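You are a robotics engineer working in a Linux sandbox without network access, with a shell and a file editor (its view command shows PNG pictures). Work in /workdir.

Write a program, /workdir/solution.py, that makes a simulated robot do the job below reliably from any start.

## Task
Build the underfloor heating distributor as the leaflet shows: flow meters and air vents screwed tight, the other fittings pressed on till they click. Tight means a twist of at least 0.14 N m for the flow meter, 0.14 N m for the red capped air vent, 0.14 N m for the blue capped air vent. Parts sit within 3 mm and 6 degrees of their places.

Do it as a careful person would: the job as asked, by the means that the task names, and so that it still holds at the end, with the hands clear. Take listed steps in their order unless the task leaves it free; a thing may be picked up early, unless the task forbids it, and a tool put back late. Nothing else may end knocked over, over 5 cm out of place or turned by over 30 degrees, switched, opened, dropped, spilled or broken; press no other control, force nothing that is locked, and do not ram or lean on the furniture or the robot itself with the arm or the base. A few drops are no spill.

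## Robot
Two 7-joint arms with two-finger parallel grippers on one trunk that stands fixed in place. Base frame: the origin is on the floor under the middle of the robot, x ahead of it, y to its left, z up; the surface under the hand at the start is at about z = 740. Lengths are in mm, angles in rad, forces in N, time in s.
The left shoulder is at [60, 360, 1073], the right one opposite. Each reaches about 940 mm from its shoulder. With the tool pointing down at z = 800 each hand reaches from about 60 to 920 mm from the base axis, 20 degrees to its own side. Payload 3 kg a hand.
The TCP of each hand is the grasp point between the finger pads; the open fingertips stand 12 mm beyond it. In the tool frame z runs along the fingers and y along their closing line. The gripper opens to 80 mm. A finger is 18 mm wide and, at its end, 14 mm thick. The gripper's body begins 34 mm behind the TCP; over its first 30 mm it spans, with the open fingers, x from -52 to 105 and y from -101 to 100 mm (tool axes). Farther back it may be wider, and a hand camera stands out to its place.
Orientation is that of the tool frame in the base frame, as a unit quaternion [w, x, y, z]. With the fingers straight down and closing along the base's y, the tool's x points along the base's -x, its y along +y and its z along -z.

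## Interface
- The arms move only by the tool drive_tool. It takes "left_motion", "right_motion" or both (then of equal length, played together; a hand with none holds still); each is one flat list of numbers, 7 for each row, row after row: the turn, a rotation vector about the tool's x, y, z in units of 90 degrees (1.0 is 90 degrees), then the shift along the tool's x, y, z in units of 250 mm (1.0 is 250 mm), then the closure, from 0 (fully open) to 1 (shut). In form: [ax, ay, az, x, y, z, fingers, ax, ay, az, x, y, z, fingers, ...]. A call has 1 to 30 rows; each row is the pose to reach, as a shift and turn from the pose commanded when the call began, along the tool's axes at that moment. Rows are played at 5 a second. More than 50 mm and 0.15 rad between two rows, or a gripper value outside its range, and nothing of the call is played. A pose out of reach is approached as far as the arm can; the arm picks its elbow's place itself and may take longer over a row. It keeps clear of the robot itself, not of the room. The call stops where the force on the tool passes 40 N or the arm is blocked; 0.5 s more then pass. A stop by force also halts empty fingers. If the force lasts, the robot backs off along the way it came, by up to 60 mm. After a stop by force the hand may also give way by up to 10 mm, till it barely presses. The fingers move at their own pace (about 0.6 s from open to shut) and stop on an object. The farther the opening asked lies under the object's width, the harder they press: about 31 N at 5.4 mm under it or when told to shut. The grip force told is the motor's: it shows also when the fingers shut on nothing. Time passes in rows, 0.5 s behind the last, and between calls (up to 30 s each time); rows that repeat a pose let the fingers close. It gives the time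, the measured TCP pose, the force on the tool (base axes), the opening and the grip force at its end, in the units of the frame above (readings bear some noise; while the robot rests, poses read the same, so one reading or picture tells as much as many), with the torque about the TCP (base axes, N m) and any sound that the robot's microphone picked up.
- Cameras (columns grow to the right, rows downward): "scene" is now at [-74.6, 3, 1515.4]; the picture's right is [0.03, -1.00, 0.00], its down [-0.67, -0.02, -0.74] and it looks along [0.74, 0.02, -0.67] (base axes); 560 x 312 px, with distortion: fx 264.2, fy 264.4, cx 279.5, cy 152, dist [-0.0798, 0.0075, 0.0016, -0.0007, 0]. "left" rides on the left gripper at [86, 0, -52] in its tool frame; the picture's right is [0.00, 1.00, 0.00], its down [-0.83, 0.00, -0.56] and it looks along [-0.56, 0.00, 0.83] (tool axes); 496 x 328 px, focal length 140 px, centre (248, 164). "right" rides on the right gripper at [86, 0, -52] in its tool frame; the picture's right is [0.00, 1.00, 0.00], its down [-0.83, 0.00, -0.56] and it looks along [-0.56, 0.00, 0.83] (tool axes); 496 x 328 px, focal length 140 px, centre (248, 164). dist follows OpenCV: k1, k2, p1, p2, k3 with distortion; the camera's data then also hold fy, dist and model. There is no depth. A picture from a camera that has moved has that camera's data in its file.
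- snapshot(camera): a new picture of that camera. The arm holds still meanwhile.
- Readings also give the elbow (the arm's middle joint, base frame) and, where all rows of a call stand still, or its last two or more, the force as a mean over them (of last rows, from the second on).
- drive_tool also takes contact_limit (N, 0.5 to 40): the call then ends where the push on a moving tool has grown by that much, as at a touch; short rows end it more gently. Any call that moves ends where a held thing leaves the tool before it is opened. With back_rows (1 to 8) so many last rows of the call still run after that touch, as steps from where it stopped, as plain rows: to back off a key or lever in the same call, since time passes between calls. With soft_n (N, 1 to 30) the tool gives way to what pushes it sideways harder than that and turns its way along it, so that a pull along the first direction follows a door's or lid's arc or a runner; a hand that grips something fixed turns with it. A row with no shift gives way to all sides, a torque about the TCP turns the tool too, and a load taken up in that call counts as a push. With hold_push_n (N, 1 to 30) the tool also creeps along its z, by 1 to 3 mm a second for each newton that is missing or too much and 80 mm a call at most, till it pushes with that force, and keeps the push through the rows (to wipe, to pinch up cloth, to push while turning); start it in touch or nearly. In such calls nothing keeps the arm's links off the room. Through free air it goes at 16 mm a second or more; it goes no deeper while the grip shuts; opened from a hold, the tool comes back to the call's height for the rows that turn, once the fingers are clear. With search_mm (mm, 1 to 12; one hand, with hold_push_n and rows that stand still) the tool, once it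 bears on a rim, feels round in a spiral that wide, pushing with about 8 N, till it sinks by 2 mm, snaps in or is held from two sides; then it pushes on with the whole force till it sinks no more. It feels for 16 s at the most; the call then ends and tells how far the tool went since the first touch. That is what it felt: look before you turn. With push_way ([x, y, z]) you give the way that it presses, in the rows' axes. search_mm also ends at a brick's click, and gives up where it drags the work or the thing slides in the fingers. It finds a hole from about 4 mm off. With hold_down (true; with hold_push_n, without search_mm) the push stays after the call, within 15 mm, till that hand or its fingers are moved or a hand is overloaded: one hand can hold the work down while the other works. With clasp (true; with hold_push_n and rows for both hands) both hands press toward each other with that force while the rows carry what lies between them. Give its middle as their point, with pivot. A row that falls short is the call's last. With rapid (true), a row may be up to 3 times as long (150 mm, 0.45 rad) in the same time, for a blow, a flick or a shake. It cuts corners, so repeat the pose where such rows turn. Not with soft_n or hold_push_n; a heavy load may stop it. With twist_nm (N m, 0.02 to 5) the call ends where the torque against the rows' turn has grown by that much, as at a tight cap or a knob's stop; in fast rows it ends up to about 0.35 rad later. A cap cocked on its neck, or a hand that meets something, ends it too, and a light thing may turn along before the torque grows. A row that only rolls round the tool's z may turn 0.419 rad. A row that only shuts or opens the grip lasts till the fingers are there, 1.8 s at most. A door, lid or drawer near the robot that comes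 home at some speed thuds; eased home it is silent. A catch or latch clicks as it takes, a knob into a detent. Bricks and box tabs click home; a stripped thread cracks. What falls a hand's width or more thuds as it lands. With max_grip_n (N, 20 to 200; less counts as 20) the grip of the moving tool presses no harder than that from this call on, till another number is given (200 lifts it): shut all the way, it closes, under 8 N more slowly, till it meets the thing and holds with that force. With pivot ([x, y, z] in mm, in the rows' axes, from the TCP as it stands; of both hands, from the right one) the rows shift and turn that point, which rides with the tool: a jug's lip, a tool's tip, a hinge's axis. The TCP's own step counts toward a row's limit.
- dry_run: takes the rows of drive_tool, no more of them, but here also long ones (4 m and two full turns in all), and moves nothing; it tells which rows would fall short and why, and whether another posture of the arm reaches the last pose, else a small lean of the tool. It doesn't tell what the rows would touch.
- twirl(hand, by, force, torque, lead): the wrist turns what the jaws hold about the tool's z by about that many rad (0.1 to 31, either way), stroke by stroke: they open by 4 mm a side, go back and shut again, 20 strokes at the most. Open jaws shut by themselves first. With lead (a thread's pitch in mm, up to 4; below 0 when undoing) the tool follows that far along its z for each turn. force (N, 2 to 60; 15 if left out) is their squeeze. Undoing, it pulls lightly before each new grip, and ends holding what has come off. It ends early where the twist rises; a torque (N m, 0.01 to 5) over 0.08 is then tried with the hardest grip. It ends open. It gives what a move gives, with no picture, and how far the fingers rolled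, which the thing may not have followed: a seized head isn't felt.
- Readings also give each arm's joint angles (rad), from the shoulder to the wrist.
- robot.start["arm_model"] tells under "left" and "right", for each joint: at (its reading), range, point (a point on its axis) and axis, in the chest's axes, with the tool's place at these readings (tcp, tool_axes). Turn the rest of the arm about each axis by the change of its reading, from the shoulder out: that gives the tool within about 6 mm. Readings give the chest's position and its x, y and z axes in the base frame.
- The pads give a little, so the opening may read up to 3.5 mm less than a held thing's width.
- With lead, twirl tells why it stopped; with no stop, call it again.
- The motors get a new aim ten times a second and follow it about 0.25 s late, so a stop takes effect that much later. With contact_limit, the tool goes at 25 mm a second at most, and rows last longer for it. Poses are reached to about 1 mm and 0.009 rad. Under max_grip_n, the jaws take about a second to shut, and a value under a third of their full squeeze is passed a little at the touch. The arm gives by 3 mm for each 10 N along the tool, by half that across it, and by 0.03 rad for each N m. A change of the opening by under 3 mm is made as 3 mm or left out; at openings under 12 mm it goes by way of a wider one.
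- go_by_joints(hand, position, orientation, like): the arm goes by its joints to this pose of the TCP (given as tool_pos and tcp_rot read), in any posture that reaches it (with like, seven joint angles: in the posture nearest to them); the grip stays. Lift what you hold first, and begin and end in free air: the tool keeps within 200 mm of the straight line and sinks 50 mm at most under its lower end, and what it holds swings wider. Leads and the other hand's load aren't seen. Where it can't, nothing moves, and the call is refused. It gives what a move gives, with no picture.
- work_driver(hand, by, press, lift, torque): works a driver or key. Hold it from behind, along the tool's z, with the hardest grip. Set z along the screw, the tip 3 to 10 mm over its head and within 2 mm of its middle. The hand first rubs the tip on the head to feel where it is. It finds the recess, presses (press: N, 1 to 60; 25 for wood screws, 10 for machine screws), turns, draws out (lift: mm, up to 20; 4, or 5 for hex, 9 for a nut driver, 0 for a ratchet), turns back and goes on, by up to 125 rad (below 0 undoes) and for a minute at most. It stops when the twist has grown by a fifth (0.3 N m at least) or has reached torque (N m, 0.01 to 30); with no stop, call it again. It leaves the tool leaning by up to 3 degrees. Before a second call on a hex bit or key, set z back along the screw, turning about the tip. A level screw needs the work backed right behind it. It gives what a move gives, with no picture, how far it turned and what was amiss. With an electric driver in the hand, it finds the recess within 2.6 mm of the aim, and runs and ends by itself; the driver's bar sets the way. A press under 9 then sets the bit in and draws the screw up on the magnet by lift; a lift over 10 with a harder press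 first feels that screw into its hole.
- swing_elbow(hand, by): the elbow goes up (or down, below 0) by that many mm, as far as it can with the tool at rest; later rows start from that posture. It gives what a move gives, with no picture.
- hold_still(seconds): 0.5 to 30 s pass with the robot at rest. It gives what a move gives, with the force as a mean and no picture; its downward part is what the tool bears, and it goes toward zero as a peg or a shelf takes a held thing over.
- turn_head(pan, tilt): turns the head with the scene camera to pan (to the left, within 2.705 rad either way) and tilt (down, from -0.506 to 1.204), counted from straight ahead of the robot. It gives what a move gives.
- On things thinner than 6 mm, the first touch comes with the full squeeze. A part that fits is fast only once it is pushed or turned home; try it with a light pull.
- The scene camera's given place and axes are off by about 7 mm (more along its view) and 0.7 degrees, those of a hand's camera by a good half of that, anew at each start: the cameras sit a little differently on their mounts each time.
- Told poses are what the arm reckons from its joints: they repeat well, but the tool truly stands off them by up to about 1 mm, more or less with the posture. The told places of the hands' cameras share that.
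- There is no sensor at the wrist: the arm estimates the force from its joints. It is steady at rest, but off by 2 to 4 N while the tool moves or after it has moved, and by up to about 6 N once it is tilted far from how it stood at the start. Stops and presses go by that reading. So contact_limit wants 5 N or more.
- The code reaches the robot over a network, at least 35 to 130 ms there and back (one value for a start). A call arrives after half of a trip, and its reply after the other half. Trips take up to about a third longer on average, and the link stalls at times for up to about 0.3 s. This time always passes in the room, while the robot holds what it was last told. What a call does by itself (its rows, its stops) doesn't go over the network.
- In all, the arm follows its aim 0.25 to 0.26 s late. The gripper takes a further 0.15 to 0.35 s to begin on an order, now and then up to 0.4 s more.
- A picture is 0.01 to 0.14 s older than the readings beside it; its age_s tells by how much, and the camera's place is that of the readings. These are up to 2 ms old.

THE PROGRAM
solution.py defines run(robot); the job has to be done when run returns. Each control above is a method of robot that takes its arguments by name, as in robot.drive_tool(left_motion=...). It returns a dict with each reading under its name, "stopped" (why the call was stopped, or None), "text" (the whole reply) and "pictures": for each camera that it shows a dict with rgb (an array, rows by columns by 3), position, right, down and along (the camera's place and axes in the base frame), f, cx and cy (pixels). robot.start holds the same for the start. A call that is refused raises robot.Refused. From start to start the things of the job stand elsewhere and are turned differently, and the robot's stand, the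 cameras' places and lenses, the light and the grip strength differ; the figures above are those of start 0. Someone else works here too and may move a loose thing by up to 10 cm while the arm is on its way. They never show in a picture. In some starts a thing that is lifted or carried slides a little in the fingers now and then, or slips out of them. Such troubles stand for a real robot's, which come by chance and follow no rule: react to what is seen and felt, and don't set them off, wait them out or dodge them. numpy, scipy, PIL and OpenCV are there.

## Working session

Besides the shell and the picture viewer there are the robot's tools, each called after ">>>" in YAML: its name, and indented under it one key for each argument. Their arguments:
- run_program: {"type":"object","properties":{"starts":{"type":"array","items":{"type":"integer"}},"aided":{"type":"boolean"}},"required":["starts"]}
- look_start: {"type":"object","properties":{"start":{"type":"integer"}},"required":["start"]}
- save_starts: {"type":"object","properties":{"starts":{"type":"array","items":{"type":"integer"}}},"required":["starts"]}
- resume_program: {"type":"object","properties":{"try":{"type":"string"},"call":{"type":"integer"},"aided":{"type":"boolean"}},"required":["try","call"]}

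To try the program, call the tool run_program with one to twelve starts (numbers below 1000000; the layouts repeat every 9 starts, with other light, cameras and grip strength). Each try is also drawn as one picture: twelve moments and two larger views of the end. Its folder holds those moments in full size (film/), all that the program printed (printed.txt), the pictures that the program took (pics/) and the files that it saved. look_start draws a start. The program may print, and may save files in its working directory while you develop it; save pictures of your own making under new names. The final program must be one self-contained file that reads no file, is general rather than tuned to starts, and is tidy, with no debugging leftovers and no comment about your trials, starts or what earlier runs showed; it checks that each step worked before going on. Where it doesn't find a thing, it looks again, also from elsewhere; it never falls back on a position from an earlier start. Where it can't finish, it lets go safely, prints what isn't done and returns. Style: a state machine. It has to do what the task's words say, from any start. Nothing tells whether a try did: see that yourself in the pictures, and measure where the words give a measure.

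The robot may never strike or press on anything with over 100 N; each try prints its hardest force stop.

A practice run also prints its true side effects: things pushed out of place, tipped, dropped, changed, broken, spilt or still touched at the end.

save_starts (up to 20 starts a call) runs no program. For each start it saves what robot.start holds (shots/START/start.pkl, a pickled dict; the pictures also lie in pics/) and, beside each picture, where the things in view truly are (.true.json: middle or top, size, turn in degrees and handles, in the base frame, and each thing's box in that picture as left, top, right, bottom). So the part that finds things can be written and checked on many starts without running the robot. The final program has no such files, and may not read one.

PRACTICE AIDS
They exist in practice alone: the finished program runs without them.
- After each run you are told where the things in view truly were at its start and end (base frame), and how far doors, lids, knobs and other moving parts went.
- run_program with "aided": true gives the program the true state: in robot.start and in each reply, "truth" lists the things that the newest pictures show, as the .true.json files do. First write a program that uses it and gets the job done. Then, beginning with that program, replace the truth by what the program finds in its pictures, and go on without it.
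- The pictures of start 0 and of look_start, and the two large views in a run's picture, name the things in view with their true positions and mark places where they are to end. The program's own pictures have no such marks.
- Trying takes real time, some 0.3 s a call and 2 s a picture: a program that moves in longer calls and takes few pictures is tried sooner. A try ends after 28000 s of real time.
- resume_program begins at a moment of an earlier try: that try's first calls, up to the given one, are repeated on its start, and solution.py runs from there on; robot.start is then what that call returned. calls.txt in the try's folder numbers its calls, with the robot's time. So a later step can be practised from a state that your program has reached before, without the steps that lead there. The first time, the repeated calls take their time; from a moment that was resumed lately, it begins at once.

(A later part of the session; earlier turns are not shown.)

```bash
cd /workdir; cat dev/src/40_plan.py dev/src/50_hand.py
```

```text
# ---------------------------------------------------------------- planning grips and routes

PAD = 3.5                               # from the TCP to the pads' middle, along the fingers
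SPIN_STEP = 15
SPINS = np.arange(-180, 180, SPIN_STEP)
SPARE = 14.0                            # how much wider than a part the fingers open to take it
BAR_OPENING, BAR_GRIP, ROCKING = 62.0, 25.0, 12.0


def box_points(low, high, step):
    axes = [np.linspace(a, b, int(np.ceil((b - a) / step)) + 1) for a, b in zip(low, high)]
    points = np.stack(np.meshgrid(*axes), -1).reshape(-1, 3)
    return points[((points == low) | (points == high)).any(1)]


@lru_cache
def gripper_points(opening):
    """Points on the fingers, body, plug, camera and wrist, in the tool's frame."""
    finger = box_points((-9, 0, -34), (9, 14, 12), 4.7)
    finger[:, 1] = opening / 2 + finger[:, 1] * (1 + ramp(finger[:, 2], 0, -26) * 12 / 14)
    return np.float32(np.vstack([
        finger, finger * [1, -1, 1],
        box_points((-20, -102, -50), (20, 102, -34), 9), box_points((-31, -102, -90), (31, 102, -50), 16),
        box_points((-52, -16, -81), (-20, 16, -44), 9), box_points((20, -13, -70), (108, 13, -42), 9),
        *(drum(55, (z, z - 40), GREY, sides=16).corners for z in (-120, -200))]))


def shoulder(side):
    return vec(60, 360 * SIGN[side], 1073)


def strain(side, pos, rot, table):
    """How awkward poses are for an arm: 0 if handy, infinite if out of its reach."""
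    ahead = rot[..., 2]
    arm = pos - 207 * ahead - shoulder(side)
    along = np.sum(arm * ahead, -1, keepdims=True)
    wrist = arm - 88 * unit(arm - along * ahead)
    stretch = np.linalg.norm(wrist, axis=-1)
    yaw = SIGN[side] * heading(rot)
    outward = yaw - SIGN[side] * np.degrees(np.arctan2(arm[..., 1], arm[..., 0]))
    possible = (stretch < 716) & (outward < 124) & (yaw > -166) & (wrist[..., 2] + shoulder(side)[2] > table + 100)
    cost = np.interp(stretch, (670, 705, 716), (0, 1.4, 3)) + np.interp(abs(outward), (45, 100, 124), (0, 0.5, 3))
    return np.where(possible, cost + ramp(-SIGN[side] * pos[..., 1], 80, 220), np.inf)


def ease(world, terrain, side, poses, opening):
    """How good each of an array of tool poses is: its room in mm, less its strain; -inf if it is impossible."""
    pos, rot = np.float32(poses.pos).reshape(-1, 3), np.float32(poses.rot).reshape(-1, 3, 3)
    strains, room = strain(side, pos, rot, world.table), np.full(len(pos), -np.inf)
    hopeful, cloud = np.flatnonzero(np.isfinite(strains)), gripper_points(opening)
    for margin, points in ((0, cloud[::9]), (1.5, cloud), (3, cloud), (5, cloud)):
        points = pos[hopeful, None] + points @ rot[hopeful].transpose(0, 2, 1)
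        free = (points[..., 2] > world.table + 1 + margin / 3) & (points[..., 0] < world.board.pos[0] + WALL - margin)
        hopeful = hopeful[free.all(1) & (terrain.shortfall(points, margin) <= 0)]
        room[hopeful] = margin or -np.inf
    return (room - strains).reshape(poses.pos.shape[:-1])


def grip(spin, lean, point, shy=0.0):
    """The tool's pose in a part's frame, with the pads' middle at a point or a little short of it."""
    rot = tool(spin, lean)
    return Pose(point - (PAD + shy) * rot[:, 2], rot)


def combined(frames, grips):
    """The tool's poses for each grip on each frame, as one pose of arrays."""
    (places, rots), (offsets, turns) = ((np.array([p.pos for p in poses]), np.array([p.rot for p in poses]))
                                        for poses in (frames, grips))
    return Pose(places + np.einsum("sij,gj->gsi", rots, offsets), np.einsum("sij,gjk->gsik", rots, turns))


def alike(pose, kind):
    """The frames in which a part looks the same."""
    return [Pose(pose.pos, pose.rot @ turn("z", spin)) for spin in (SPINS if kind.round else (0, 180))]


@dataclass
class Move:
    """One part's way in one hand, to its slot or to a free spot on the table."""
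    side: str
    part: Thing
    grip: Pose              # the tool in the part's frame, as it closes
    place: Pose             # the tool where it lets go
    width: float
    slot: Slot = None
    score: float = 0.0
    stroke: tuple = (0, 0)  # where a stroke of screwing begins and ends, as spins from the place

    @property
    def pick(self):
        return self.part @ self.grip


def release_opening(part, width):
    return width + (6.5 if part.name == "clamp" else 9.0)


def pairings(world, side, part, width, grips, frames, slot=None):
    """The moves that take a part with one of these grips into one of these frames."""
    picks = combined(alike(part, kind_of(part)), grips)
    pick_ease = ease(world, world.terrain(), side, picks, width + SPARE)
    usable = np.flatnonzero(np.isfinite(pick_ease).any(1))
    if not len(usable):
        return []
    places = combined(frames, [grips[g] for g in usable])
    place_ease = ease(world, world.terrain(part), side, places, release_opening(part, width))
    back = ahead = np.zeros(place_ease.shape)
    if slot and kind_of(part).screwed:          # the strokes need room to both sides
        back, ahead = (np.cumprod([np.roll(place_ease, way * k, 1) > 0.5 for k in range(1, 5)], 0).sum(0)
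                       for way in (-1, 1))
        place_ease = np.where((ahead >= 2) & (back + ahead >= 3), place_ease + 0.6 * (back + ahead - 8), -np.inf)
    moves = []
    for row, g in enumerate(usable):
        leans = np.degrees(np.arccos(np.clip(-picks.rot[g, :, 2, 2], -1, 1)))
        scores = (pick_ease[g] - 0.03 * leans)[:, None] + place_ease[row]
        scores -= 0.008 * abs(heading(picks.rot[g])[:, None] - heading(places.rot[row])) + 0.3 * g / len(grips)
        for i, j in zip(*np.unravel_index(np.argsort(-scores, None)[:6], scores.shape)):
            if np.isfinite(scores[i, j]):
                moves.append(Move(side, part, part.inverse() @ Pose(picks.pos[g, i], picks.rot[g, i]),
                                  Pose(places.pos[row, j], places.rot[row, j]), width, slot, scores[i, j],
                                  (SPIN_STEP * back[row, j], -SPIN_STEP * ahead[row, j])))
    return moves


def upright_grips(kind):
    return [grip(0, lean, height * UP) for height in kind.heights[:2] for lean in range(-30, 31, 5)]


def fitting_moves(world, slot, part):
    """The moves that take a standing part straight to a slot."""
    kind = kind_of(part)
    moves = [move for side in SIGN
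             for move in pairings(world, side, part, kind.width, upright_grips(kind), alike(slot.seat, kind), slot)]
    for move in moves:
        move.score -= apart(part.pos, slot.seat.pos) / 100
    return moves


def fitters(world, slot):
    """The hands that can work at a slot."""
    kind = kind_of(slot)
    places = combined(alike(slot.seat, kind), [grip(0, lean, kind.heights[0] * UP) for lean in (0, 10, 20)])
    return [side for side in SIGN if np.isfinite(strain(side, places.pos, places.rot, world.table)).any()]


def free_spots(world, part, slot):
    """Places in front of the board from which a part can go on to a slot, nearest first."""
    spots = [world.board.place(vec(x, y, 0)) for x in (-175, -215, -255) for y in range(-480, 481, 30)]
    spots = [spot for spot in spots
             if (apart(spot, part.pos) > 50 or not stands(part))
             and all(apart(spot, other.middle) > other.shape.radius + 55 for other in world.loose if other is not part)
             and any(strain(side, spot + 20 * UP, DOWN, world.table) < 0.5 for side in fitters(world, slot))]
    return sorted(spots, key=lambda spot: apart(spot, part.middle) + 0.3 * apart(spot, slot.seat.pos))


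def lying_at(part, spot, tilt, across):
    """The frames of a part that touches the table at a spot, tilted about the grip's closing line."""
    frames = []
    for yaw in SPINS:
        rot = turn("ZYZ", [yaw, tilt, -across])
        lowest = (part.shape.corners @ rot[2]).min()
        frames.append(Pose(spot - flat(rot @ part.shape.middle) - lowest * UP, rot))
    return frames


def aside_moves(world, part, slot):
    """Sets of moves that take a part to a free spot and leave it as upright as they can, best set first."""
    kind, across, width = kind_of(part), 0, kind_of(part).width
    grips, tilts = upright_grips(kind), [0]
    if not stands(part):
        if not kind.round and abs(part.rot[2, 1]) > 0.3:        # on its side, a clamp is taken end to end
            across, width = 90, np.ptp(part.shape.corners[:, 0])
        grips = [grip(across, lean, height * UP, shy)
                 for shy in (0, 5) for height in kind.heights for lean in range(-180, 180, 5)]
        tilts = [tilt for tilt in (0, 8, 16, 60, 75, 90, 100, 110) if tilt < max(part.tilt - 40, 1)]
    for tilt in tilts:
        for spot in free_spots(world, part, slot)[:8:2]:
            frames = [frame for sign in {tilt, -tilt} for frame in lying_at(part, spot, sign, across)]
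            yield [move for side in SIGN for move in pairings(world, side, part, width, grips, frames)]


def bar_moves(world, slot, bar):
    """The moves that take a bar from its rest to its seat, each with the loose parts that are in its way.

    The rest is so far off that the tool has to reach it rolled back; the bar rolls with it as the grip shuts."""
    side = "left" if bar.pos[1] > world.board.pos[1] else "right"
    axis = vec(0, BAR_GRIP, BAR_TOP / 2)
    options = []
    for lean in (-10, -16, -22):
        level = grip(90 * SIGN[side], lean, axis)
        for roll in range(24, 43, 2):
            rolled = level.turned(turn("y", -roll), axis).shifted(vec(-3, 0, 0))
            move = Move(side, bar, rolled, slot.seat @ level, BAR_TOP, slot)
            poses = (move.pick, rocked(move.pick, ROCKING), move.place)
            strains = sum(strain(side, pose.pos, pose.rot, world.table) for pose in poses)
            if np.isfinite(strains):
                swept = [poses[0], *(backed(poses[1], way) for way in (0, 20, 40, 60))]
                points = np.vstack([*(pose.place(gripper_points(BAR_OPENING)) for pose in swept),
                                    slot.seat.place(bar.shape.frame)])
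                blockers = [part for part in world.loose
                            if part.name not in BARS and Terrain([part]).shortfall(points, 5) > 0]
                move.score = -10 * len(blockers) - roll / 4 - strains / 2
                options.append((move, blockers))
    return sorted(options, key=lambda option: -option[0].score)


def rocked(pose, angle):
    """The tool turned about the closing line through the pads' middle."""
    return pose.turned(about(-angle * pose.rot[:, 1]), pose.place(PAD * UP))


def backed(pose, way):
    return pose.shifted(-way * pose.rot[:, 2])


def shut_in(world):
    """The loose parts that could not be taken any more once the distributor has grown around them."""
    built = [world.board, *world.rests, *(slot.part for slot in world.slots)]
    parts = []
    for part in world.loose:
        if part.name not in BARS and stands(part):
            kind = kind_of(part)
            step = min(k for k, slot in enumerate(world.slots[::-1]) if slot.name == part.name)
            terrain = Terrain([part, *built[:len(built) - step - 1]])
            picks = combined(alike(part, kind), upright_grips(kind))
            if max(ease(world, terrain, side, picks, kind.width + SPARE).max() for side in SIGN) < 1.6:
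                parts.append(part)
    return parts


def waypoint(pose):
    """A tool's pose as x, y, z, its yaw, and its tilt about the base's x and y."""
    tilt = swing(-UP, pose.rot[:, 2])
    return np.r_[pose.pos, heading(tilt.T @ pose.rot), Rotation.from_matrix(tilt).as_rotvec(degrees=True)[:2]]


def posed(row):
    return Pose(row[:3], about(flat(row[4:])) @ tool(row[3]))


def stepped(poses, pace):
    """The rows of a motion through some poses."""
    waypoints = np.array([waypoint(pose) for pose in poses])
    steps = np.diff(waypoints, axis=0)
    costs = np.max([np.linalg.norm(steps[:, :3], axis=1) / pace, -steps[:, 2] / 15,
                    np.hypot(abs(steps[:, 3]), np.linalg.norm(steps[:, 4:], axis=1)) / 6.5], 0)
    total = np.r_[0, np.cumsum(costs + 1e-6)]
    marks = np.linspace(0, total[-1], int(np.ceil(total[-1])) + 1)[1:]
    return [posed(row) for row in np.transpose([np.interp(marks, total, column) for column in waypoints.T])]


def route(terrain, start, goal, cloud, floor, pace, margin):
    """A way up, across and down toward a goal, as low as the floor and the margin over the things allow."""
    ends = np.array([waypoint(start), waypoint(goal)])
    line = [posed(row) for row in np.linspace(*ends, 80)]
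    points = np.array([pose.at_height(0).place(cloud) for pose in line])
    needed = np.maximum(terrain.shortfall(points, margin), floor - points[..., 2].min(1))
    needed[[0, -1]] = np.maximum(needed[[0, -1]], ends[:, 2])
    ridge = np.minimum(np.maximum.accumulate(needed), np.maximum.accumulate(needed[::-1])[::-1])
    run = np.linspace(0, apart(*ends) + np.linalg.norm(ends[1, 3:] - ends[0, 3:]), len(line))
    line = [pose.at_height(z) for pose, z in zip(line, (ridge - abs(run - run[:, None])).max(1))]
    rise = stepped([start, line[0]], pace)
    return rise + rise[-1:] + stepped(line, pace) + stepped([line[-1], goal.at_height(needed[-1])], pace)


# ---------------------------------------------------------------- the hands

CRUISE, LOW = 72.0, 10.0        # least height over the table of an empty gripper, and of a carried part
MARGIN = 17                     # kept from all things on the way


class Hand:
    def __init__(self, robot, side):
        self.robot, self.side, self.mount = robot, side, np.zeros(6)
        self.asked, self.clicked = 80.0, False                  # the opening; whether a part was heard to go home
        self.part, self.hold, self.width = None, None, 0.0      # what it holds, and that thing's pose in the tool
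        self.read(robot.start)

    def read(self, reply):
        w, *xyz = reply[f"{self.side}_tcp_rot"]
        self.pose = Pose(vec(*reply[f"{self.side}_tool_pos"]), Rotation.from_quat([*xyz, w]).as_matrix())
        self.opening = reply[f"{self.side}_opening"]
        self.stopped, self.text = reply.get("stopped") or "", reply["text"]
        self.clicked = "snap" in self.text or self.clicked and "pop" not in self.text

    def rows(self, poses, openings):
        rows = []
        for pose, opening in zip(poses, openings):
            step = self.pose.inverse() @ pose
            rows += [*Rotation.from_matrix(step.rot).as_rotvec(degrees=True) / 90, *step.pos / 250, 1 - opening / 80]
        return {f"{self.side}_motion": [float(value) for value in rows]}

    def play(self, poses, openings=None, **options):
        """Moves through poses; tells whether it got to their end without a stop."""
        openings = np.broadcast_to(self.asked if openings is None else openings, len(poses))
        for first in range(0, len(poses), 30):
            part = slice(first, first + 30)
            self.asked = openings[part][-1]
            self.read(self.robot.drive_tool(**self.rows(poses[part], openings[part]), **options))
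            if self.part:
                self.part.put(self.pose @ self.hold)
                if self.lost_hold():
                    raise Trouble(f"the {self.part.name} slipped out of the fingers")
            if self.stopped:
                return False
        return True

    def reach(self, poses, openings=None, **options):
        """Like play, for motions that are of no use where the arm falls short of their end."""
        ended = self.play(poses, openings, **options)
        if ended and "out of reach" in self.text:
            if np.linalg.norm(self.pose.pos - poses[-1].pos) > 4 or between(self.pose.rot, poses[-1].rot) > 3:
                raise Trouble(f"the {self.side} arm falls short")
        return ended

    def lost_hold(self):
        return self.opening < self.width - 6 or "left the tool" in self.stopped

    def can_reach(self, poses):
        try:
            return "short by" not in self.robot.dry_run(**self.rows(poses, [self.asked] * len(poses)))["text"]
        except self.robot.Refused:
            return False

    def jaws(self, opening, **options):
        self.play([self.pose] * 2, opening, **options)

    def let_go(self, opening):
        self.part = None
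        self.jaws(opening)

    def travel(self, world, goal, opening=None):
        """Goes over all things toward a goal, and stops at the safe height above it."""
        opening = self.asked if opening is None else opening
        if self.part:
            cloud = np.vstack([gripper_points(self.width), self.hold.place(self.part.shape.frame)])
            margin = 2 * MARGIN if self.part.name in BARS else MARGIN
            poses = route(world.terrain(self.part), self.pose, goal, cloud, world.table + LOW, 28, margin)
        else:
            cloud = gripper_points(max(opening, self.asked))
            poses = route(world.terrain(), self.pose, goal, cloud, world.table + CRUISE, 42, MARGIN)
        rising = [apart(pose.pos, self.pose.pos) < 0.01 and pose is not poses[-1] for pose in poses]
        if not self.reach(poses, np.where(np.cumprod(rising), self.asked, opening)):
            raise Trouble(f"the {self.side} hand was stopped on its way")

    def feel(self, goal, limit=8.0, slow=0.0, way=UP):
        """Lines up with a goal and goes to it against a way, for the last mm slowly; tells whether it touched."""
        distance = max((self.pose.pos - goal.pos) @ way, 0.0)
        slow = min(slow, distance)
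        above, near = goal.shifted(distance * way), goal.shifted(slow * way)
        poses = stepped([self.pose, above], 10) + [above] + stepped([above, near], 15) + stepped([near, goal], 2)
        return not self.reach(poses, contact_limit=limit)

    def look(self):
        picture = self.robot.snapshot(camera=self.side)["pictures"][self.side]
        fingers = [Thing("finger", self.pose @ Pose(vec(0, way * self.opening / 2, 0), np.diag([way, way, 1.0])))
                   for way in (1, -1)]
        return View(picture, self.mount, fingers)

    def look_twice(self, world, goal, opening=None):
        """Views from beside a goal and from over it, which together tell heights."""
        across = unit(flat(goal.rot[:, 1]))
        across *= np.sign(across @ (shoulder(self.side) - goal.pos))
        views = []
        for pose in (goal.shifted(45 * across), goal):
            self.travel(world, pose, opening)
            views.append(self.look())
        return views
```

```bash
cd /workdir; cat dev/src/60_machine.py
```

```text
# ---------------------------------------------------------------- the state machine

# Poses of the left hand, mirrored for the right: x, y, height over the table, yaw, lean and roll.
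SURVEY_POSES = ((560, 260, 160, 0, 0, 0), (760, 130, 190, 0, 10, 0), (760, 400, 180, 0, 10, 0),
                (720, 330, 160, 70, 0, 0), (720, 260, 160, -80, 0, 0), (560, 200, 140, -70, -20, 0),
                (520, 180, 120, 0, -25, 0), (520, 280, 130, 0, 0, 25), (520, 160, 130, 0, 0, -25),
                (560, 220, 120, 60, 15, 0))
PARKED = (450, 480, 210, 0, 0, 0)
TABLE = 740.0                   # about; the cameras measure it
PITCH, TURNS = 2.0, 3.0         # of the threads
TWIST = 0.22                    # N m; a stroke that meets this much has found its part tight
SLOT_TRIES, ALL_TRIES = 16, 50  # setbacks and moves aside that one slot and the whole job may take

State = Enum("State", "SURVEY PLAN AIM PICK CARRY LAY INSERT PRESS SCREW RELEASE CHECK REGRIP FIND RECOVER END")


class Hopeless(Exception):
    """The job cannot be finished."""


def aligned(place, hold, seat, kind):
    """The tool's pose near a planned one that puts a held part squarely into its seat."""
    rot = swing((place @ hold).rot[:, 2], seat.rot[:, 2]) @ place.rot
    if not kind.round:
        rot = turn("z", wrap(seat.yaw - (Pose(place.pos, rot) @ hold).yaw, 180)) @ rot
    return Pose(seat.pos - rot @ hold.pos, rot)


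def pecks(kind):
    """Shifts and turns with which to try a seat again."""
    if kind is KINDS["bar"]:
        return [(vec(x, y, 0), yaw) for y in (0, 1.8, -1.8)
                for x, yaw in ((0, 0), (1.3, 0), (-1.3, 0), (0, 0.8), (0, -0.8))]
    return [(turn("z", angle) @ vec(radius, 0, 0), 0) for radius, count in ((0, 1), (1.4, 6), (2.8, 10))
            for angle in np.arange(count) * 360 / count]


class Builder:
    """Each state is the method of its name, and gives the next state."""

    def __init__(self, robot):
        self.robot, self.world = robot, World(TABLE)
        self.hands = {side: Hand(robot, side) for side in SIGN}
        self.hand = None            # the one at work; the other is parked
        self.move = self.seat = self.taken = None
        self.home = False           # whether the part at work has clicked, or is tight
        self.turned = 0.0           # how far it has been screwed in
        self.pecks, self.failed, self.slot_tries, self.all_tries = [], [], 0, 0

    def run(self, state=State.SURVEY):
        try:
            while state is not State.END:
                state = self.step(state)
        except Hopeless as reason:
            print(f"Giving up: {reason}.")
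        self.withdraw()
        undone = [slot.name for slot in self.world.slots if not slot.filled] if self.world.board else ["everything"]
        print(f"Not fitted: {', '.join(undone)}." if undone else "The distributor is built.")

    def step(self, state):
        try:
            return getattr(self, state.name.lower())()
        except (Trouble, self.robot.Refused) as trouble:
            print(f"{state.name}: {trouble}")
            self.failed += [self.move] if self.move else []
            self.spend_try()
            return State.RECOVER

    def spend_try(self):
        self.slot_tries, self.all_tries = self.slot_tries + 1, self.all_tries + 1
        if self.slot_tries > SLOT_TRIES or self.all_tries > ALL_TRIES:
            raise Hopeless("too many tries have failed")

    def withdraw(self):
        for hand in self.hands.values():
            try:
                if hand.part:
                    self.free_hand()
                self.park(hand)
            except (Trouble, self.robot.Refused) as trouble:
                print(f"Withdrawing: {trouble}")

    def stance(self, hand, values):
        x, y, height, yaw, lean, roll = values
        sign = SIGN[hand.side]
        return Pose(vec(x, sign * y, self.world.table + height), tool(sign * yaw, lean, sign * roll))

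    def take(self, side):
        """Makes one hand the working one."""
        for hand in self.hands.values():
            if hand.side != side:
                self.park(hand)
        self.hand = self.hands[side]
        return self.hand

    def park(self, hand):
        goal = self.stance(hand, PARKED)
        if apart(hand.pose.pos, goal.pos) > 20:
            hand.travel(self.world, goal, 80)

    def look_round(self, side, stances):
        hand, views = self.take(side), []
        for values in stances:
            hand.travel(self.world, self.stance(hand, values), 80)
            views.append(hand.look())
        return views

    # ---- looking

    def survey(self):
        world, views = self.world, {side: self.look_round(side, SURVEY_POSES) for side in SIGN}
        world.table = float(np.mean([TABLE] + [calibrate(views[side], TABLE, rough=True)[1] for side in SIGN]))
        for side, hand in self.hands.items():
            hand.mount, _ = calibrate(views[side], world.table, rough=False)
        world.find_board(views["left"] + views["right"])
        world.find_missing(views["left"] + views["right"])
        return State.PLAN

    def find(self):
        """Looks for missing parts near where they last were, and then all over the table."""
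        world = self.world
        x, y, _ = world.missing[0].middle
        side = "left" if y > world.board.pos[1] else "right"
        x, y = np.clip(x, 540, 800), np.clip(SIGN[side] * y, 20, 480)
        views = self.look_round(side, ((x - 20, y + 110, 170, -55, 5, 0), (x - 70, y, 170, 0, 5, 0),
                                       (x - 30, max(y - 110, 30), 170, 45, 0, 0)))
        for side in (side, *(other for other in SIGN if other != side), None):
            world.review(views)
            world.find_missing(views)
            if not world.missing:
                return State.PLAN
            if side:
                views += self.look_round(side, SURVEY_POSES[:6])
        raise Hopeless(f"the {world.missing[0].name} is nowhere to be seen")

    # ---- choosing

    def plan(self):
        world = self.world
        if world.missing:
            self.spend_try()
            return State.FIND
        slot = next((slot for slot in world.slots if not slot.filled), None)
        if slot is None:
            return State.END
        parts = sorted((part for part in world.loose if part.name == slot.name),
                       key=lambda part: (not stands(part), apart(part.pos, slot.seat.pos)))
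        urgent = [part for part in world.loose if not stands(part) and part.name not in BARS]
        urgent += [part for part in shut_in(world) if part.name != slot.name]
        self.move = self.clearing_move(urgent) if urgent else None
        self.move = self.move or (self.bar_move(slot, parts[0]) if slot.name in BARS else self.part_move(slot, parts))
        if self.move is None:
            raise Hopeless(f"no way to take the {slot.name} to its place")
        if self.move.slot:
            return State.AIM
        self.spend_try()
        return State.PICK

    def bar_move(self, slot, bar):
        """Takes a bar to its seat, or first a part out of its way."""
        if not stands(bar):
            return None
        for move, blockers in bar_moves(self.world, slot, bar):
            move = self.clearing_move(blockers) if blockers else self.best([move])
            if move:
                return move
        return None

    def part_move(self, slot, parts):
        """Takes a part to a slot; failing that to a better spot; failing that, makes room around it."""
        slots = [other for other in self.world.slots if other.name == "clamp" == slot.name and not other.filled]
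        moves = [move for slot in slots or [slot] for part in parts if stands(part)
                 for move in fitting_moves(self.world, slot, part)]
        return self.best(moves) or self.clearing_move(parts)

    def clearing_move(self, parts):
        """Sets one of these parts aside, or else the nearest neighbour that can be taken."""
        def gap(other):
            return min(apart(other.middle, part.middle) for part in parts)

        others = [other for other in self.world.loose if other not in parts and other.name not in BARS]
        for part in parts + sorted((other for other in others if gap(other) < 140), key=gap):
            slot = min((slot for slot in self.world.slots if slot.name == part.name and not slot.filled),
                       key=lambda slot: apart(slot.seat.pos, part.pos))
            for moves in aside_moves(self.world, part, slot):
                move = self.best(moves)
                if move:
                    return move
        return None

    def best(self, moves):
        """The best of these moves that the arm itself agrees to."""
        def blame(move):
            return sum(move.side == other.side and move.part is other.part
                       and between(move.pick.rot, other.pick.rot) < 25 for other in self.failed)

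        for move in sorted(moves, key=lambda move: 2 * blame(move) - move.score)[:12]:
            hand, high = self.take(move.side), self.world.table + 170
            over_pick, over_place = move.pick.at_height(high), move.place.at_height(high)
            corners = [hand.pose, over_pick, move.pick, over_pick, over_place, move.place]
            poses = []
            for start, goal in zip(corners, corners[1:]):
                poses += [posed((waypoint(start) + waypoint(goal)) / 2), goal]
            poses += [move.place.turned(turn("z", spin), move.slot.seat.pos) for spin in move.stroke if spin]
            if hand.can_reach(poses):
                return move
        return None

    # ---- taking and carrying

    def aim(self):
        """Measures the seat with the empty hand, held as it will be when it brings the part."""
        slot = self.move.slot
        views = self.hand.look_twice(self.world, self.move.place, 60)
        near = None if slot.name in BARS else (slot.seat.pos, 40)
        fit = settle(slot.base, views, SLIDE, self.world.things, near)
        if fit.share < 0.3 or fit.points < 10:
            raise Trouble(f"the seat of the {slot.name} is not to be seen")
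        self.seat = fit.pose @ slot.offset
        return State.PICK

    def pick(self):
        world, hand, move, part = self.world, self.hand, self.move, self.move.part
        is_bar = part.name in BARS
        opening = BAR_OPENING if is_bar else move.width + SPARE
        if stands(part):
            hand.travel(world, backed(rocked(move.pick, ROCKING), 70) if is_bar else move.pick, opening)
            views = [hand.look()]
        else:
            views = hand.look_twice(world, move.pick, opening)
        world.review(views)
        if world.missing:
            return State.PLAN
        if is_bar:
            goal = rocked(move.pick, ROCKING)
            touched = hand.feel(goal, way=-goal.rot[:, 2])
        elif ease(world, world.terrain(), hand.side, move.pick, opening) == -np.inf:
            self.spend_try()
            return State.PLAN
        else:
            touched = hand.feel(move.pick)
        if touched:
            raise Trouble(f"the fingers met something on their way to the {part.name}")
        views.append(hand.look())
        fit = world.refit(part, views[-1:], 200)
        if fit.share < 0.15 or apart(fit.pose.middle, part.middle) > 3.5:
            world.lose(part)
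            raise Trouble(f"the {part.name} has been moved")
        if is_bar:
            part.put(fit.pose)
            self.grip_bar()
        else:
            self.grip_part(views)
        self.taken, self.home, hand.clicked = hand.pose, False, False
        return State.CARRY

    def grip_part(self, views):
        hand, move, part = self.hand, self.move, self.move.part
        seen = self.world.refit(part, views, 200).pose
        hand.jaws(0, max_grip_n=200)
        if abs(hand.opening - move.width + 0.7) > 2.5:
            hand.jaws(move.width + SPARE)
            raise Trouble(f"the fingers did not close squarely on the {part.name}")
        hold = hand.pose.inverse() @ seen       # the pads then square the part up and centre it
        middle = (hold @ move.grip).place(PAD * UP)
        hold = hold.turned(swing((hold @ move.grip).rot[:, 1], vec(0, 1, 0)), middle).shifted(vec(0, -middle[1], 0))
        hand.part, hand.hold, hand.width = part, hold, move.width

    def grip_bar(self):
        """Shuts on a bar's edges and rocks the tool till the bar has rolled flat between the pads."""
        hand, move = self.hand, self.move
        hand.jaws(0, max_grip_n=200)
        for _ in range(5):
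            pick = move.pick.shifted(hand.pose.place(PAD * UP) - move.pick.place(PAD * UP))
            hand.play([rocked(pick, angle * ROCKING) for angle in (0.5, 0, 0.5, 1, 0.5, 0)])
            if hand.opening < move.width + 1:
                break
        if abs(hand.opening - move.width) > 1.5:
            hand.play([hand.pose] * 8, np.linspace(hand.opening, BAR_OPENING, 8))
            raise Trouble(f"the {move.part.name} does not lie flat between the pads")
        held = hand.pose @ move.place.inverse() @ move.slot.seat        # it now stands on one edge on its rest
        axis = self.world.table + REST_HEIGHT + BAR_TOP / 2 * (abs(held.rot[2, 0]) + held.rot[2, 2]) - 1
        held = held.shifted(hand.pose.rot[:, 2] * (axis - held.place(BAR_TOP / 2 * UP)[2]) / hand.pose.rot[2, 2])
        hand.part, hand.hold, hand.width = move.part, hand.pose.inverse() @ held, move.width
        hand.play(stepped([hand.pose, Pose(hand.pose.pos + vec(-3, 0, 3), move.pick.rot)], 5))

    def target(self):
        """The tool's pose with the held part in its seat."""
        return aligned(self.move.place, self.hand.hold, self.seat, kind_of(self.move.part))

    def carry(self):
        if self.move.slot is None:
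            self.hand.travel(self.world, self.move.place)
            return State.LAY
        self.hand.travel(self.world, self.target())
        if self.move.part.name in BARS:
            self.measure_bar()
        self.pecks = pecks(kind_of(self.move.part))
        return State.INSERT

    def measure_bar(self):
        """Looks how the bar lies between the pads."""
        hand, bar = self.hand, self.hand.part
        view, (x, y, z) = hand.look(), hand.pose.rot.T
        ways_off = [np.r_[x, 0, 0, 0], np.r_[z, 0, 0, 0], np.r_[0, 0, 0, y], np.r_[0, 0, 0, 0.3 * UP]]
        others = [thing for thing in self.world.things if thing is not bar]

        def settled(pose, reaches):
            return settle(Thing(bar.name, pose), [view], ways_off, others, (hand.pose.pos, 200), reaches)

        shifts = (0 * z, -7 * z, 7 * z, 14 * z, 9 * x, -9 * x)
        fit = max((settled(bar.shifted(shift), (6, 4, 2.5)) for shift in shifts), key=lambda fit: fit.share)
        fit = settled(fit.pose, (4, 2.5, 2.5, 1.5, 1.5))
        if fit.share < 0.35:
            raise Trouble(f"the {bar.name} is not to be made out between the fingers")
        hand.hold = hand.pose.inverse() @ fit.pose
        bar.put(fit.pose)

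    def lay(self):
        self.put_down(self.move.place)
        self.hand.travel(self.world, self.hand.pose)
        self.world.review([self.hand.look()])
        return State.PLAN

    def put_down(self, place):
        """Lowers the held part till it stands, and lets go."""
        hand, part = self.hand, self.hand.part
        hand.feel(place.shifted(-1.5 * UP), slow=8)
        hand.let_go(hand.width + SPARE)
        if part.tilt < 25:
            height = self.world.table + (REST_HEIGHT if part.name in BARS else 0)
            part.put(part.turned(swing(part.rot[:, 2], UP), part.pos).at_height(height))

    # ---- fitting

    def rise(self):
        """How high the held part's foot stands over its seat."""
        return self.hand.pose.pos[2] - self.target().pos[2]

    def at_seat(self):
        return self.move.slot is not None and apart(self.move.part.pos, self.seat.pos) < 10

    def lift_off(self):
        """Raises the held part off its seat, so gently that nothing is torn out; tells whether it came free."""
        hand, start, part = self.hand, self.hand.pose, self.move.part
        way = max(kind_of(part).rim + 3 - self.rise(), 2.5)
        if part.name in BARS:
            return hand.play(stepped([start, start.shifted(way * UP)], 5))
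        ended = hand.play(stepped([start, start.shifted(way * UP)], 1.2), contact_limit=8)
        return ended or hand.pose.pos[2] > start.pos[2] + 2.5

    def insert(self):
        """Lowers the part onto its seat; where it stands on a rim, the next try is a little to the side."""
        hand, part, kind = self.hand, self.move.part, kind_of(self.move.part)
        fasten = State.RELEASE if part.name in BARS else State.SCREW if kind.screwed else State.PRESS
        if self.rise() < kind.rim + 3 and not self.lift_off():
            return fasten
        if not self.pecks:
            raise Trouble(f"the {part.name} does not go into its place")
        (shift, yaw), self.turned = self.pecks.pop(0), 0.0
        goal = self.target().turned(turn("z", yaw), self.seat.pos).shifted(shift)
        touched = hand.feel(goal.shifted(-6 * UP), slow=kind.rim + 10)
        if hand.clicked or touched and -3 < self.rise() < kind.entered:
            self.home = part.name in BARS
            return fasten
        if not 0 < self.rise() < kind.rim + 2.5:
            if part.name not in BARS:
                raise Trouble(f"the {part.name} does not sit in the fingers as it was taken")
            self.spend_try()
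            self.lift_off()
            self.measure_bar()
        return State.INSERT

    def press(self):
        """Presses the part till it clicks; if it does not, it is rocked about its foot in case it has jammed."""
        hand, start = self.hand, self.hand.pose
        for force, angle in ((28, 0), (34, 0), (32, 5), (32, -5)):
            if not hand.clicked:
                goal = start.turned(about(angle * unit(flat(start.rot[:, 1]))), self.seat.pos)
                hand.feel(goal.shifted(-26 * UP), force, slow=26)
        self.home = hand.clicked
        if not self.home and self.lift_off():
            raise Trouble(f"the {self.move.part.name} does not click")
        return State.RELEASE

    def screw(self):
        """Turns the part stroke by stroke, till three strokes in a row end at the twist of a tight one."""
        hand, part, (first, last) = self.hand, self.move.part, self.move.stroke
        wide, axis, entry = release_opening(part, hand.width), part.pos, hand.pose
        depth = np.clip(self.rise(), 0, PITCH * TURNS)

        def arc(start, angle, sink=0.0):
            return [start.turned(turn("z", share * angle), axis).shifted(-share * sink * UP)
                    for share in np.linspace(0, 1, int(abs(angle) / 7) + 2)[1:]]

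        stalls, spin, turned = 0, 0.0, 0.0
        while True:
            start, sink = hand.pose, (1.2 if turned < 60 else 0) + PITCH * (spin - last) / 360
            due = self.turned + spin - last > (TURNS - 0.1) * 360
            free = hand.play(arc(start, last - spin, sink), twist_nm=TWIST if due else 2 * TWIST)
            stalls = 0 if free else stalls + 1
            reached = spin + wrap(hand.pose.yaw - start.yaw)
            turned, self.turned = (angle + max(spin - reached, 10) for angle in (turned, self.turned))
            if stalls == 3 or turned > (TURNS + 2) * 360:
                self.home = True
                return State.RELEASE
            level = entry.shifted(-min(PITCH * turned / 360, depth) * UP)
            back = arc(level.turned(turn("z", reached), axis), first - reached)
            hand.part = None
            hand.play([hand.pose] + back, wide)
            hand.play(back[-1:] * 3, [wide, 0, 0], max_grip_n=200)
            hand.part, spin = part, first

    def release(self):
        hand, part = self.hand, self.move.part
        hand.let_go(hand.width + 18 if part.name in BARS else release_opening(part, hand.width))
        part.put(Pose(self.seat.pos, part.rot if part.name == "clamp" else self.seat.rot))
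        hand.travel(self.world, hand.pose)
        return State.CHECK

    def check(self):
        """Looks whether the part sits where it should; in doubt, also from elsewhere."""
        world, hand, slot, part = self.world, self.hand, self.move.slot, self.move.part
        ways_off = LIFT + ([1] if part.name in BARS else [])
        fit = settle(part, [hand.look()], ways_off, world.things)
        if fit.share < 0.35 or abs(fit.pose.pos[2] - part.pos[2]) > 2:
            views = hand.look_twice(world, self.move.place)
            fit = max((settle(Thing(part.name, part.shifted(rise * UP)), views, ways_off, world.fixtures)
                       for rise in (0, 5, kind_of(part).rim)), key=lambda fit: fit.share)
        if fit.share < 0.3:
            world.lose(part)
            raise Trouble(f"the {part.name} is not in its place")
        if fit.pose.pos[2] > self.seat.pos[2] + 3 or not self.home:
            print(f"The {part.name} is not home yet.")
            self.spend_try()
            part.put(fit.pose)
            return State.REGRIP
        world.loose.remove(part)
        slot.part.put(slot.seat.shifted(flat(fit.pose.pos - self.seat.pos)))
        slot.filled, self.slot_tries, self.failed = True, 0, []
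        return State.PLAN

    def regrip(self):
        """Takes hold again of a part that stands on its seat without being home."""
        hand, part = self.hand, self.move.part
        hand.feel(self.target().shifted(part.pos - self.seat.pos))
        hand.jaws(0, max_grip_n=200)
        hand.part, self.pecks = part, pecks(kind_of(part))
        return State.INSERT

    # ---- setbacks

    def free_hand(self):
        """Puts the held part back where it was taken from; tells whether it was left on its seat instead."""
        hand = self.hand
        if self.at_seat() and (hand.lost_hold() or not self.lift_off()):
            self.release()
            return True
        if hand.lost_hold():
            self.world.lose(hand.part)
            hand.let_go(hand.width + SPARE)
        else:
            hand.travel(self.world, self.taken)
            self.put_down(self.taken)
        return False

    def recover(self):
        """Frees the working hand and looks what has changed."""
        world, hand = self.world, self.hand
        if world.board is None:
            return State.SURVEY
        if hand.part and self.free_hand():
            return State.CHECK
        hand.travel(world, hand.pose)
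        if not world.missing:
            world.review([hand.look()])
        return State.PLAN


def run(robot):
    Builder(robot).run()
```

```bash
cd /workdir; cat dev/debug.py dev/build.sh dev/ed.py dev/pk.py dev/sets.py dev/t24.py dev/t12.py dev/lg.py
```

```text
# ======== development only
import pickle, traceback, time as _time
np.set_printoptions(precision=1, suppress=True, linewidth=200)
class D:
    n = 0; t = 0.0; state = ''; calls = 0; log = open('log.txt', 'w'); truth = []; b = None; events = []
def L(*a):
    print('%7.1f c%d %-8s' % (D.t, D.calls, D.state), *a, file=D.log, flush=True)
def tool_angles(rot):
    import warnings; warnings.simplefilter('ignore'); return Rotation.from_matrix(rot @ DOWN).as_euler("ZYX", degrees=True) * [1, -1, 1]
def P_(p): return '%s%s' % (p.pos.round(1), tool_angles(p.rot).round(1))
def T_(t): return '%s %s tilt %.1f yaw %.1f' % (getattr(t, 'name', ''), t.pos.round(1), t.tilt, t.yaw)
def pack(w):
    f = lambda t: (t.name, t.pos, t.rot)
    return dict(table=w.table, board=w.board and f(w.board), rests=[f(t) for t in w.rests], loose=[f(t) for t in w.loose],
                missing=[f(t) for t in w.missing], slots=[(s.filled, f(s.part)) for s in w.slots])
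def unpack(d):
    g = lambda t: Thing(t[0], Pose(t[1], t[2])); w = World(d['table'])
    if d['board']:
        w.board = g(d['board']); w.slots = leaflet(w.board)
        w.rests, w.loose, w.missing = ([g(t) for t in d[k]] for k in ('rests', 'loose', 'missing'))
        for s, (filled, t) in zip(w.slots, d['slots']): s.filled = filled; s.part.put(g(t))
    return w
class Stop(BaseException): pass
D.began = _time.time(); D.most_calls, D.most_time = 1400, 3600
class Spy:
    def __init__(s, r): s.r = r; s.start = r.start; s.Refused = r.Refused; D.t = r.start['time']
    def __getattr__(s, name):
        def call(**kw):
            if D.calls > D.most_calls or _time.time() - D.began > D.most_time: raise Stop()
            D.calls += 1; x = getattr(s.r, name)(**kw); D.t = x.get('time', D.t)
            notes = [l.split('; the commanded')[0][:150] for l in x['text'].split('\n') if 'heard' in l or 'stopped' in l or 'out of reach' in l or 'short' in l]
            if name == 'drive_tool':
                h = 'left' if 'left_motion' in kw else 'right'; q = x[h + '_tcp_rot']
                L('   drive', h[0], len(kw[h + '_motion']) // 7, {k: v for k, v in kw.items() if 'motion' not in k} or '', vec(*x[h + '_tool_pos']),
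                  tool_angles(Rotation.from_quat([*q[1:], q[0]]).as_matrix()), 'o', x[h + '_opening'], 'F', x[h + '_wrist_force'], 'Tz', x[h + '_ft_torque'][2],
                  [n.replace('; the commanded pose is now the measured one', '') for n in notes] or '')
                D.last = x
            elif name == 'snapshot':
                D.n += 1; h = kw['camera']; b = D.b; a = b.hands[h]; D.truth = x.get('truth', [])
                pic = dict(x['pictures'][h]); pic['rgb'] = cv2.imencode('.png', pic['rgb'])[1]
                pickle.dump(dict(picture=pic, side=h, pose=(a.pose.pos, a.pose.rot), opening=a.opening, mount=a.mount, truth=D.truth, world=pack(b.world),
                                 part=b.move and (b.move.part.name, b.move.part.pos, b.move.part.rot)), open('%03d_%s.pk' % (D.n, D.state.lower()), 'wb'))
                near = [t for t in D.truth if b.move and b.move.part.name.split()[-1] in t['name'] and apart(t['centre'], b.move.part.middle) < 60]
                L('   look', D.n, *['%s %s z%s tilt %s yaw %s' % (t['name'][:14], t['centre'][:2], t['foot_top_z'][0], t['tilt'], t['yaw']) for t in near])
            else: L('  ', name, x['text'][:600].replace('\n', ' | '))
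            return x
        return call
_settle = settle
def settle(thing, views, ways_off, *a, **k):
    fit = _settle(thing, views, ways_off, *a, **k); m = D.b and D.b.move
    if fit.points and (D.state in ('AIM', 'CHECK', 'INSERT', 'CARRY', 'FIND', 'REGRIP') or m and thing is m.part or fit.share < 0.45 and fit.points > 15 and D.state != 'SURVEY'):
        L('      fit', T_(fit.pose), 'moved', (fit.pose.pos - thing.pos).round(1), 'n', fit.points, 'share %.2f' % fit.share, len(views))
    return fit
_step = Builder.step
def step(self, state):
    D.b = self; D.state = state.name
    if state is State.PLAN:
        pickle.dump(dict(world=pack(self.world), mounts={h: a.mount for h, a in self.hands.items()}, asked={h: a.asked for h, a in self.hands.items()},
                         side=self.hand and self.hand.side), open('plan_%04d.pk' % D.calls, 'wb'))
    t0 = _time.process_time(); nxt = _step(self, state); m = self.move
    if state is State.PLAN and nxt in (State.AIM, State.PICK):
        L('MOVE', m.side, T_(m.part), 'pick', P_(m.pick), 'place', P_(m.place), 'slot' if m.slot else 'ASIDE', 'score %.1f' % m.score, 'joints', getattr(D, 'last', {}).get(m.side + '_joint angles'))
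    if state is State.INSERT and self.hand.part: L('rise %.1f' % self.rise(), 'off', (self.hand.pose.pos - self.target().pos)[:2], 'tries', len(self.pecks))
    if state in (State.PRESS, State.SCREW) and self.hand.part: L('rise %.1f' % self.rise())
    if state is State.PICK and self.hand.part: L('hold', self.hand.hold.pos, 'planned', m.grip.inverse().pos)
    if nxt is State.RECOVER: L('TROUBLE')
    L('->', nxt.name, 'cpu %.1f' % (_time.process_time() - t0))
    return nxt
Builder.step = step
RESUME = None
def run(robot):
    b = Builder(Spy(robot)); D.b = b; t0 = _time.time()
    try:
        if RESUME:
            d = pickle.loads(RESUME); b.world = unpack(d['world']); b.hand = b.hands.get(d['side'])
            for h, a in b.hands.items(): a.mount = d['mounts'][h]; a.asked = d['asked'][h]
            b.run(State.PLAN)
        else: b.run()
    except Stop:
        print('STOPPED BY CAP in', D.state)
    except Exception:
        print(traceback.format_exc()[-900:])
    print('robot %.0f s, real %.0f s, %d calls, %d pictures' % (D.t, _time.time() - t0, D.calls, D.n))
#!/bin/bash
# usage: build.sh [final] | build.sh [extra dev files...]
cd /workdir/dev
if [ "$1" = final ]; then cat src/*.py > ../solution.py; else cat src/*.py debug.py "$@" > ../solution.py; fi
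python3 -m py_compile ../solution.py && wc -l ../solution.py
def sub(fn,a,b,n=1):
    s=open(fn).read(); assert s.count(a)>=1,(fn,a); assert n==0 or s.count(a)==n,(fn,a,s.count(a)); open(fn,'w').write(s.replace(a,b))
def cut(fn,a,b,new):
    s=open(fn).read(); i=s.index(a); j=s.index(b,i) if b else len(s); open(fn,'w').write(s[:i]+new+s[j:])
H,S,C,F,W,P,A,M=['/workdir/dev/src/%s.py'%x for x in ('00_head','10_shapes','20_camera','30_fit','35_world','40_plan','50_hand','60_machine')]
exec(open('/workdir/dev/load.py').read())
def unpack(d):
    g = lambda t: Thing(t[0], Pose(t[1], t[2])); w = World(d['table'])
    if d['board']:
        w.board = g(d['board']); w.slots = leaflet(w.board)
        w.rests, w.loose, w.missing = ([g(t) for t in d[k]] for k in ('rests', 'loose', 'missing'))
        for s, (filled, t) in zip(w.slots, d['slots']): s.filled = filled; s.part.put(g(t))
    return w
def pk(run,n):
    f=glob.glob('/workdir/runs/%s/%03d_*.pk'%(run,n))[0]; d=pickle.load(open(f,'rb')); p=dict(d['picture']); p['rgb']=cv2.imdecode(p['rgb'],1)
    m=d['mount']
    if not m.any():
        for g in sorted(glob.glob('/workdir/runs/%s/plan_*.pk'%run))[:1]: m=pickle.load(open(g,'rb'))['mounts'][d['side']]
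    v=View(p,m); v.tp,v.tR=d['pose']; v.opening=d['opening']; dress(v); v.world=unpack(d['world']); v.table=v.world.table; v.truth=d['truth']; v.hand=d['side']; v.name=f
    v.part=d['part'] and Thing(d['part'][0],Pose(*d['part'][1:])); return v
def T_(t): return '%s %s tilt %.1f yaw %.1f' % (getattr(t, 'name', ''), t.pos.round(1), t.tilt, t.yaw)
def around(v,p,r):
    c,d=v.project(p); s=r*v.focal/d; return np.int32([c[0]-s,c[1]-s,c[0]+s,c[1]+s])
exec(open('/workdir/dev/pk.py').read())
import re
def survey_runs(): 
    return sorted([os.path.basename(d) for p in ('026','027','028','029','03?','04?') for d in glob.glob('/workdir/runs/%s_start*'%p) if os.path.exists(d+'/020_survey.pk') and glob.glob(d+'/plan_*')],key=lambda r:int(r.split('start')[1]))
def layout(run): return int(run.split('start')[1])%9
def first_world(run): return unpack(pickle.load(open(sorted(glob.glob('/workdir/runs/%s/plan_*.pk'%run))[0],'rb'))['world'])
REF={0:'028_start27',1:'027_start19',2:'028_start20',3:'028_start21',4:'028_start22',5:'028_start23',6:'028_start24',7:'028_start25',8:'028_start26'}
def ref_world(run): return first_world(REF[layout(run)])
def survey_views(run): return [pk(run,n) for n in range(1,21)]
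exec(open('pk.py').read())
run=sys.argv[1]; ns=list(map(int,sys.argv[2:]))
w=unpack(pickle.load(open(sorted(glob.glob('/workdir/runs/%s/plan_*.pk'%run))[0],'rb'))['world'])
print([m.name for m in w.missing]); print(*[T_(t) for t in w.loose],sep='\n')
montage([draw(pk(run,n),w.things,(0,0,496,290),1.5,others=w.things) for n in ns],2)
exec(open('load.py').read())
import itertools
def world_of(d):
    fn=d+'/world.pk'
    V=[load(f) for f in sorted(glob.glob(d+'/*_survey.pkl'))]
    w=World(np.mean([v.table for v in V]))
    if os.path.exists(fn):
        b,L=pickle.load(open(fn,'rb')); w.board=Thing('board',Pose(*b)); w.slots=leaflet(w.board); w.loose=[Thing(n,Pose(p,R)) for n,p,R in L]
        w.rests=[Thing('rest',t.at_height(w.table)) for t in w.loose if t.name in BARS]
    else:
        w.find_board(V); w.find_missing(V); assert not w.missing,[m.name for m in w.missing]
        pickle.dump(((w.board.pos,w.board.rot),[(t.name,t.pos,t.rot) for t in w.loose]),open(fn,'wb'))
    return w
class FakeHand:
    def __init__(s,side): s.side=side; s.pose=Pose(vec(450,480*SIGN[side],950),DOWN)
    def can_reach(s,p): return True
    def travel(s,*a): pass
if __name__=='__main__':
  for d in [SETS[int(a)] for a in sys.argv[1:]]:
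    t0=time.time(); w=world_of(d); B=Builder.__new__(Builder); B.world=w; B.hands={s:FakeHand(s) for s in SIGN}; B.hand=None; B.slot_tries=B.all_tries=0; B.failed=[]; print(d,round(time.time()-t0,1))
    for k in range(40):
        t0=time.time()
        try: st=B.plan()
        except Hopeless as e: print('HOPELESS',e); break
        if st is State.END: break
        m=B.move; print('%-5s %-16s %s %s -> %s %s %s sc %.1f  %.1fs'%(m.side,m.part.name,m.pick.pos.round(),tool_angles(m.pick.rot).round(),m.place.pos.round(),tool_angles(m.place.rot).round(),m.stroke if m.slot else 'ASIDE',m.score,time.time()-t0))
        if m.slot: w.loose.remove(m.part); m.slot.filled=True; B.slot_tries=0
        else: m.part.put(m.place@m.grip.inverse())
import sys,re
# lg.py run from_line to_line [drop-regex]
L=open('/workdir/runs/%s/log.txt'%sys.argv[1]).read().split('\n'); a,b=int(sys.argv[2]),int(sys.argv[3]); drop=sys.argv[4] if len(sys.argv)>4 else 'XXXX'
prev=None; out=[]
for l in L[a-1:b]:
    if '->' in l or 'every row is in' in l or re.search(drop,l): continue
    l=re.sub(r"stopped in row (\d+) \(\w+ hand\): the ",r"@\1 ",l); l=l.replace('force on the tool changed by as much as was asked','touch').replace('torque grew by the amount asked','twist').replace("'contact_limit': ",'cl').replace("'max_grip_n': ",'g').replace("'twist_nm': ",'tw')
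    l=re.sub(r' +',' ',l); l=re.sub(r'^ ?[\d.]+ ','',l); l=l.replace('[ ','[').replace(' ]',']')
    if ' fit ' in l and out and ' fit ' in out[-1] and l.split()[1] in('INSERT','CARRY') and out[-1].split()[1]==l.split()[1]: out[-1]=l[:200]; continue
    out.append(l[:200])
print('\n'.join(out))
```

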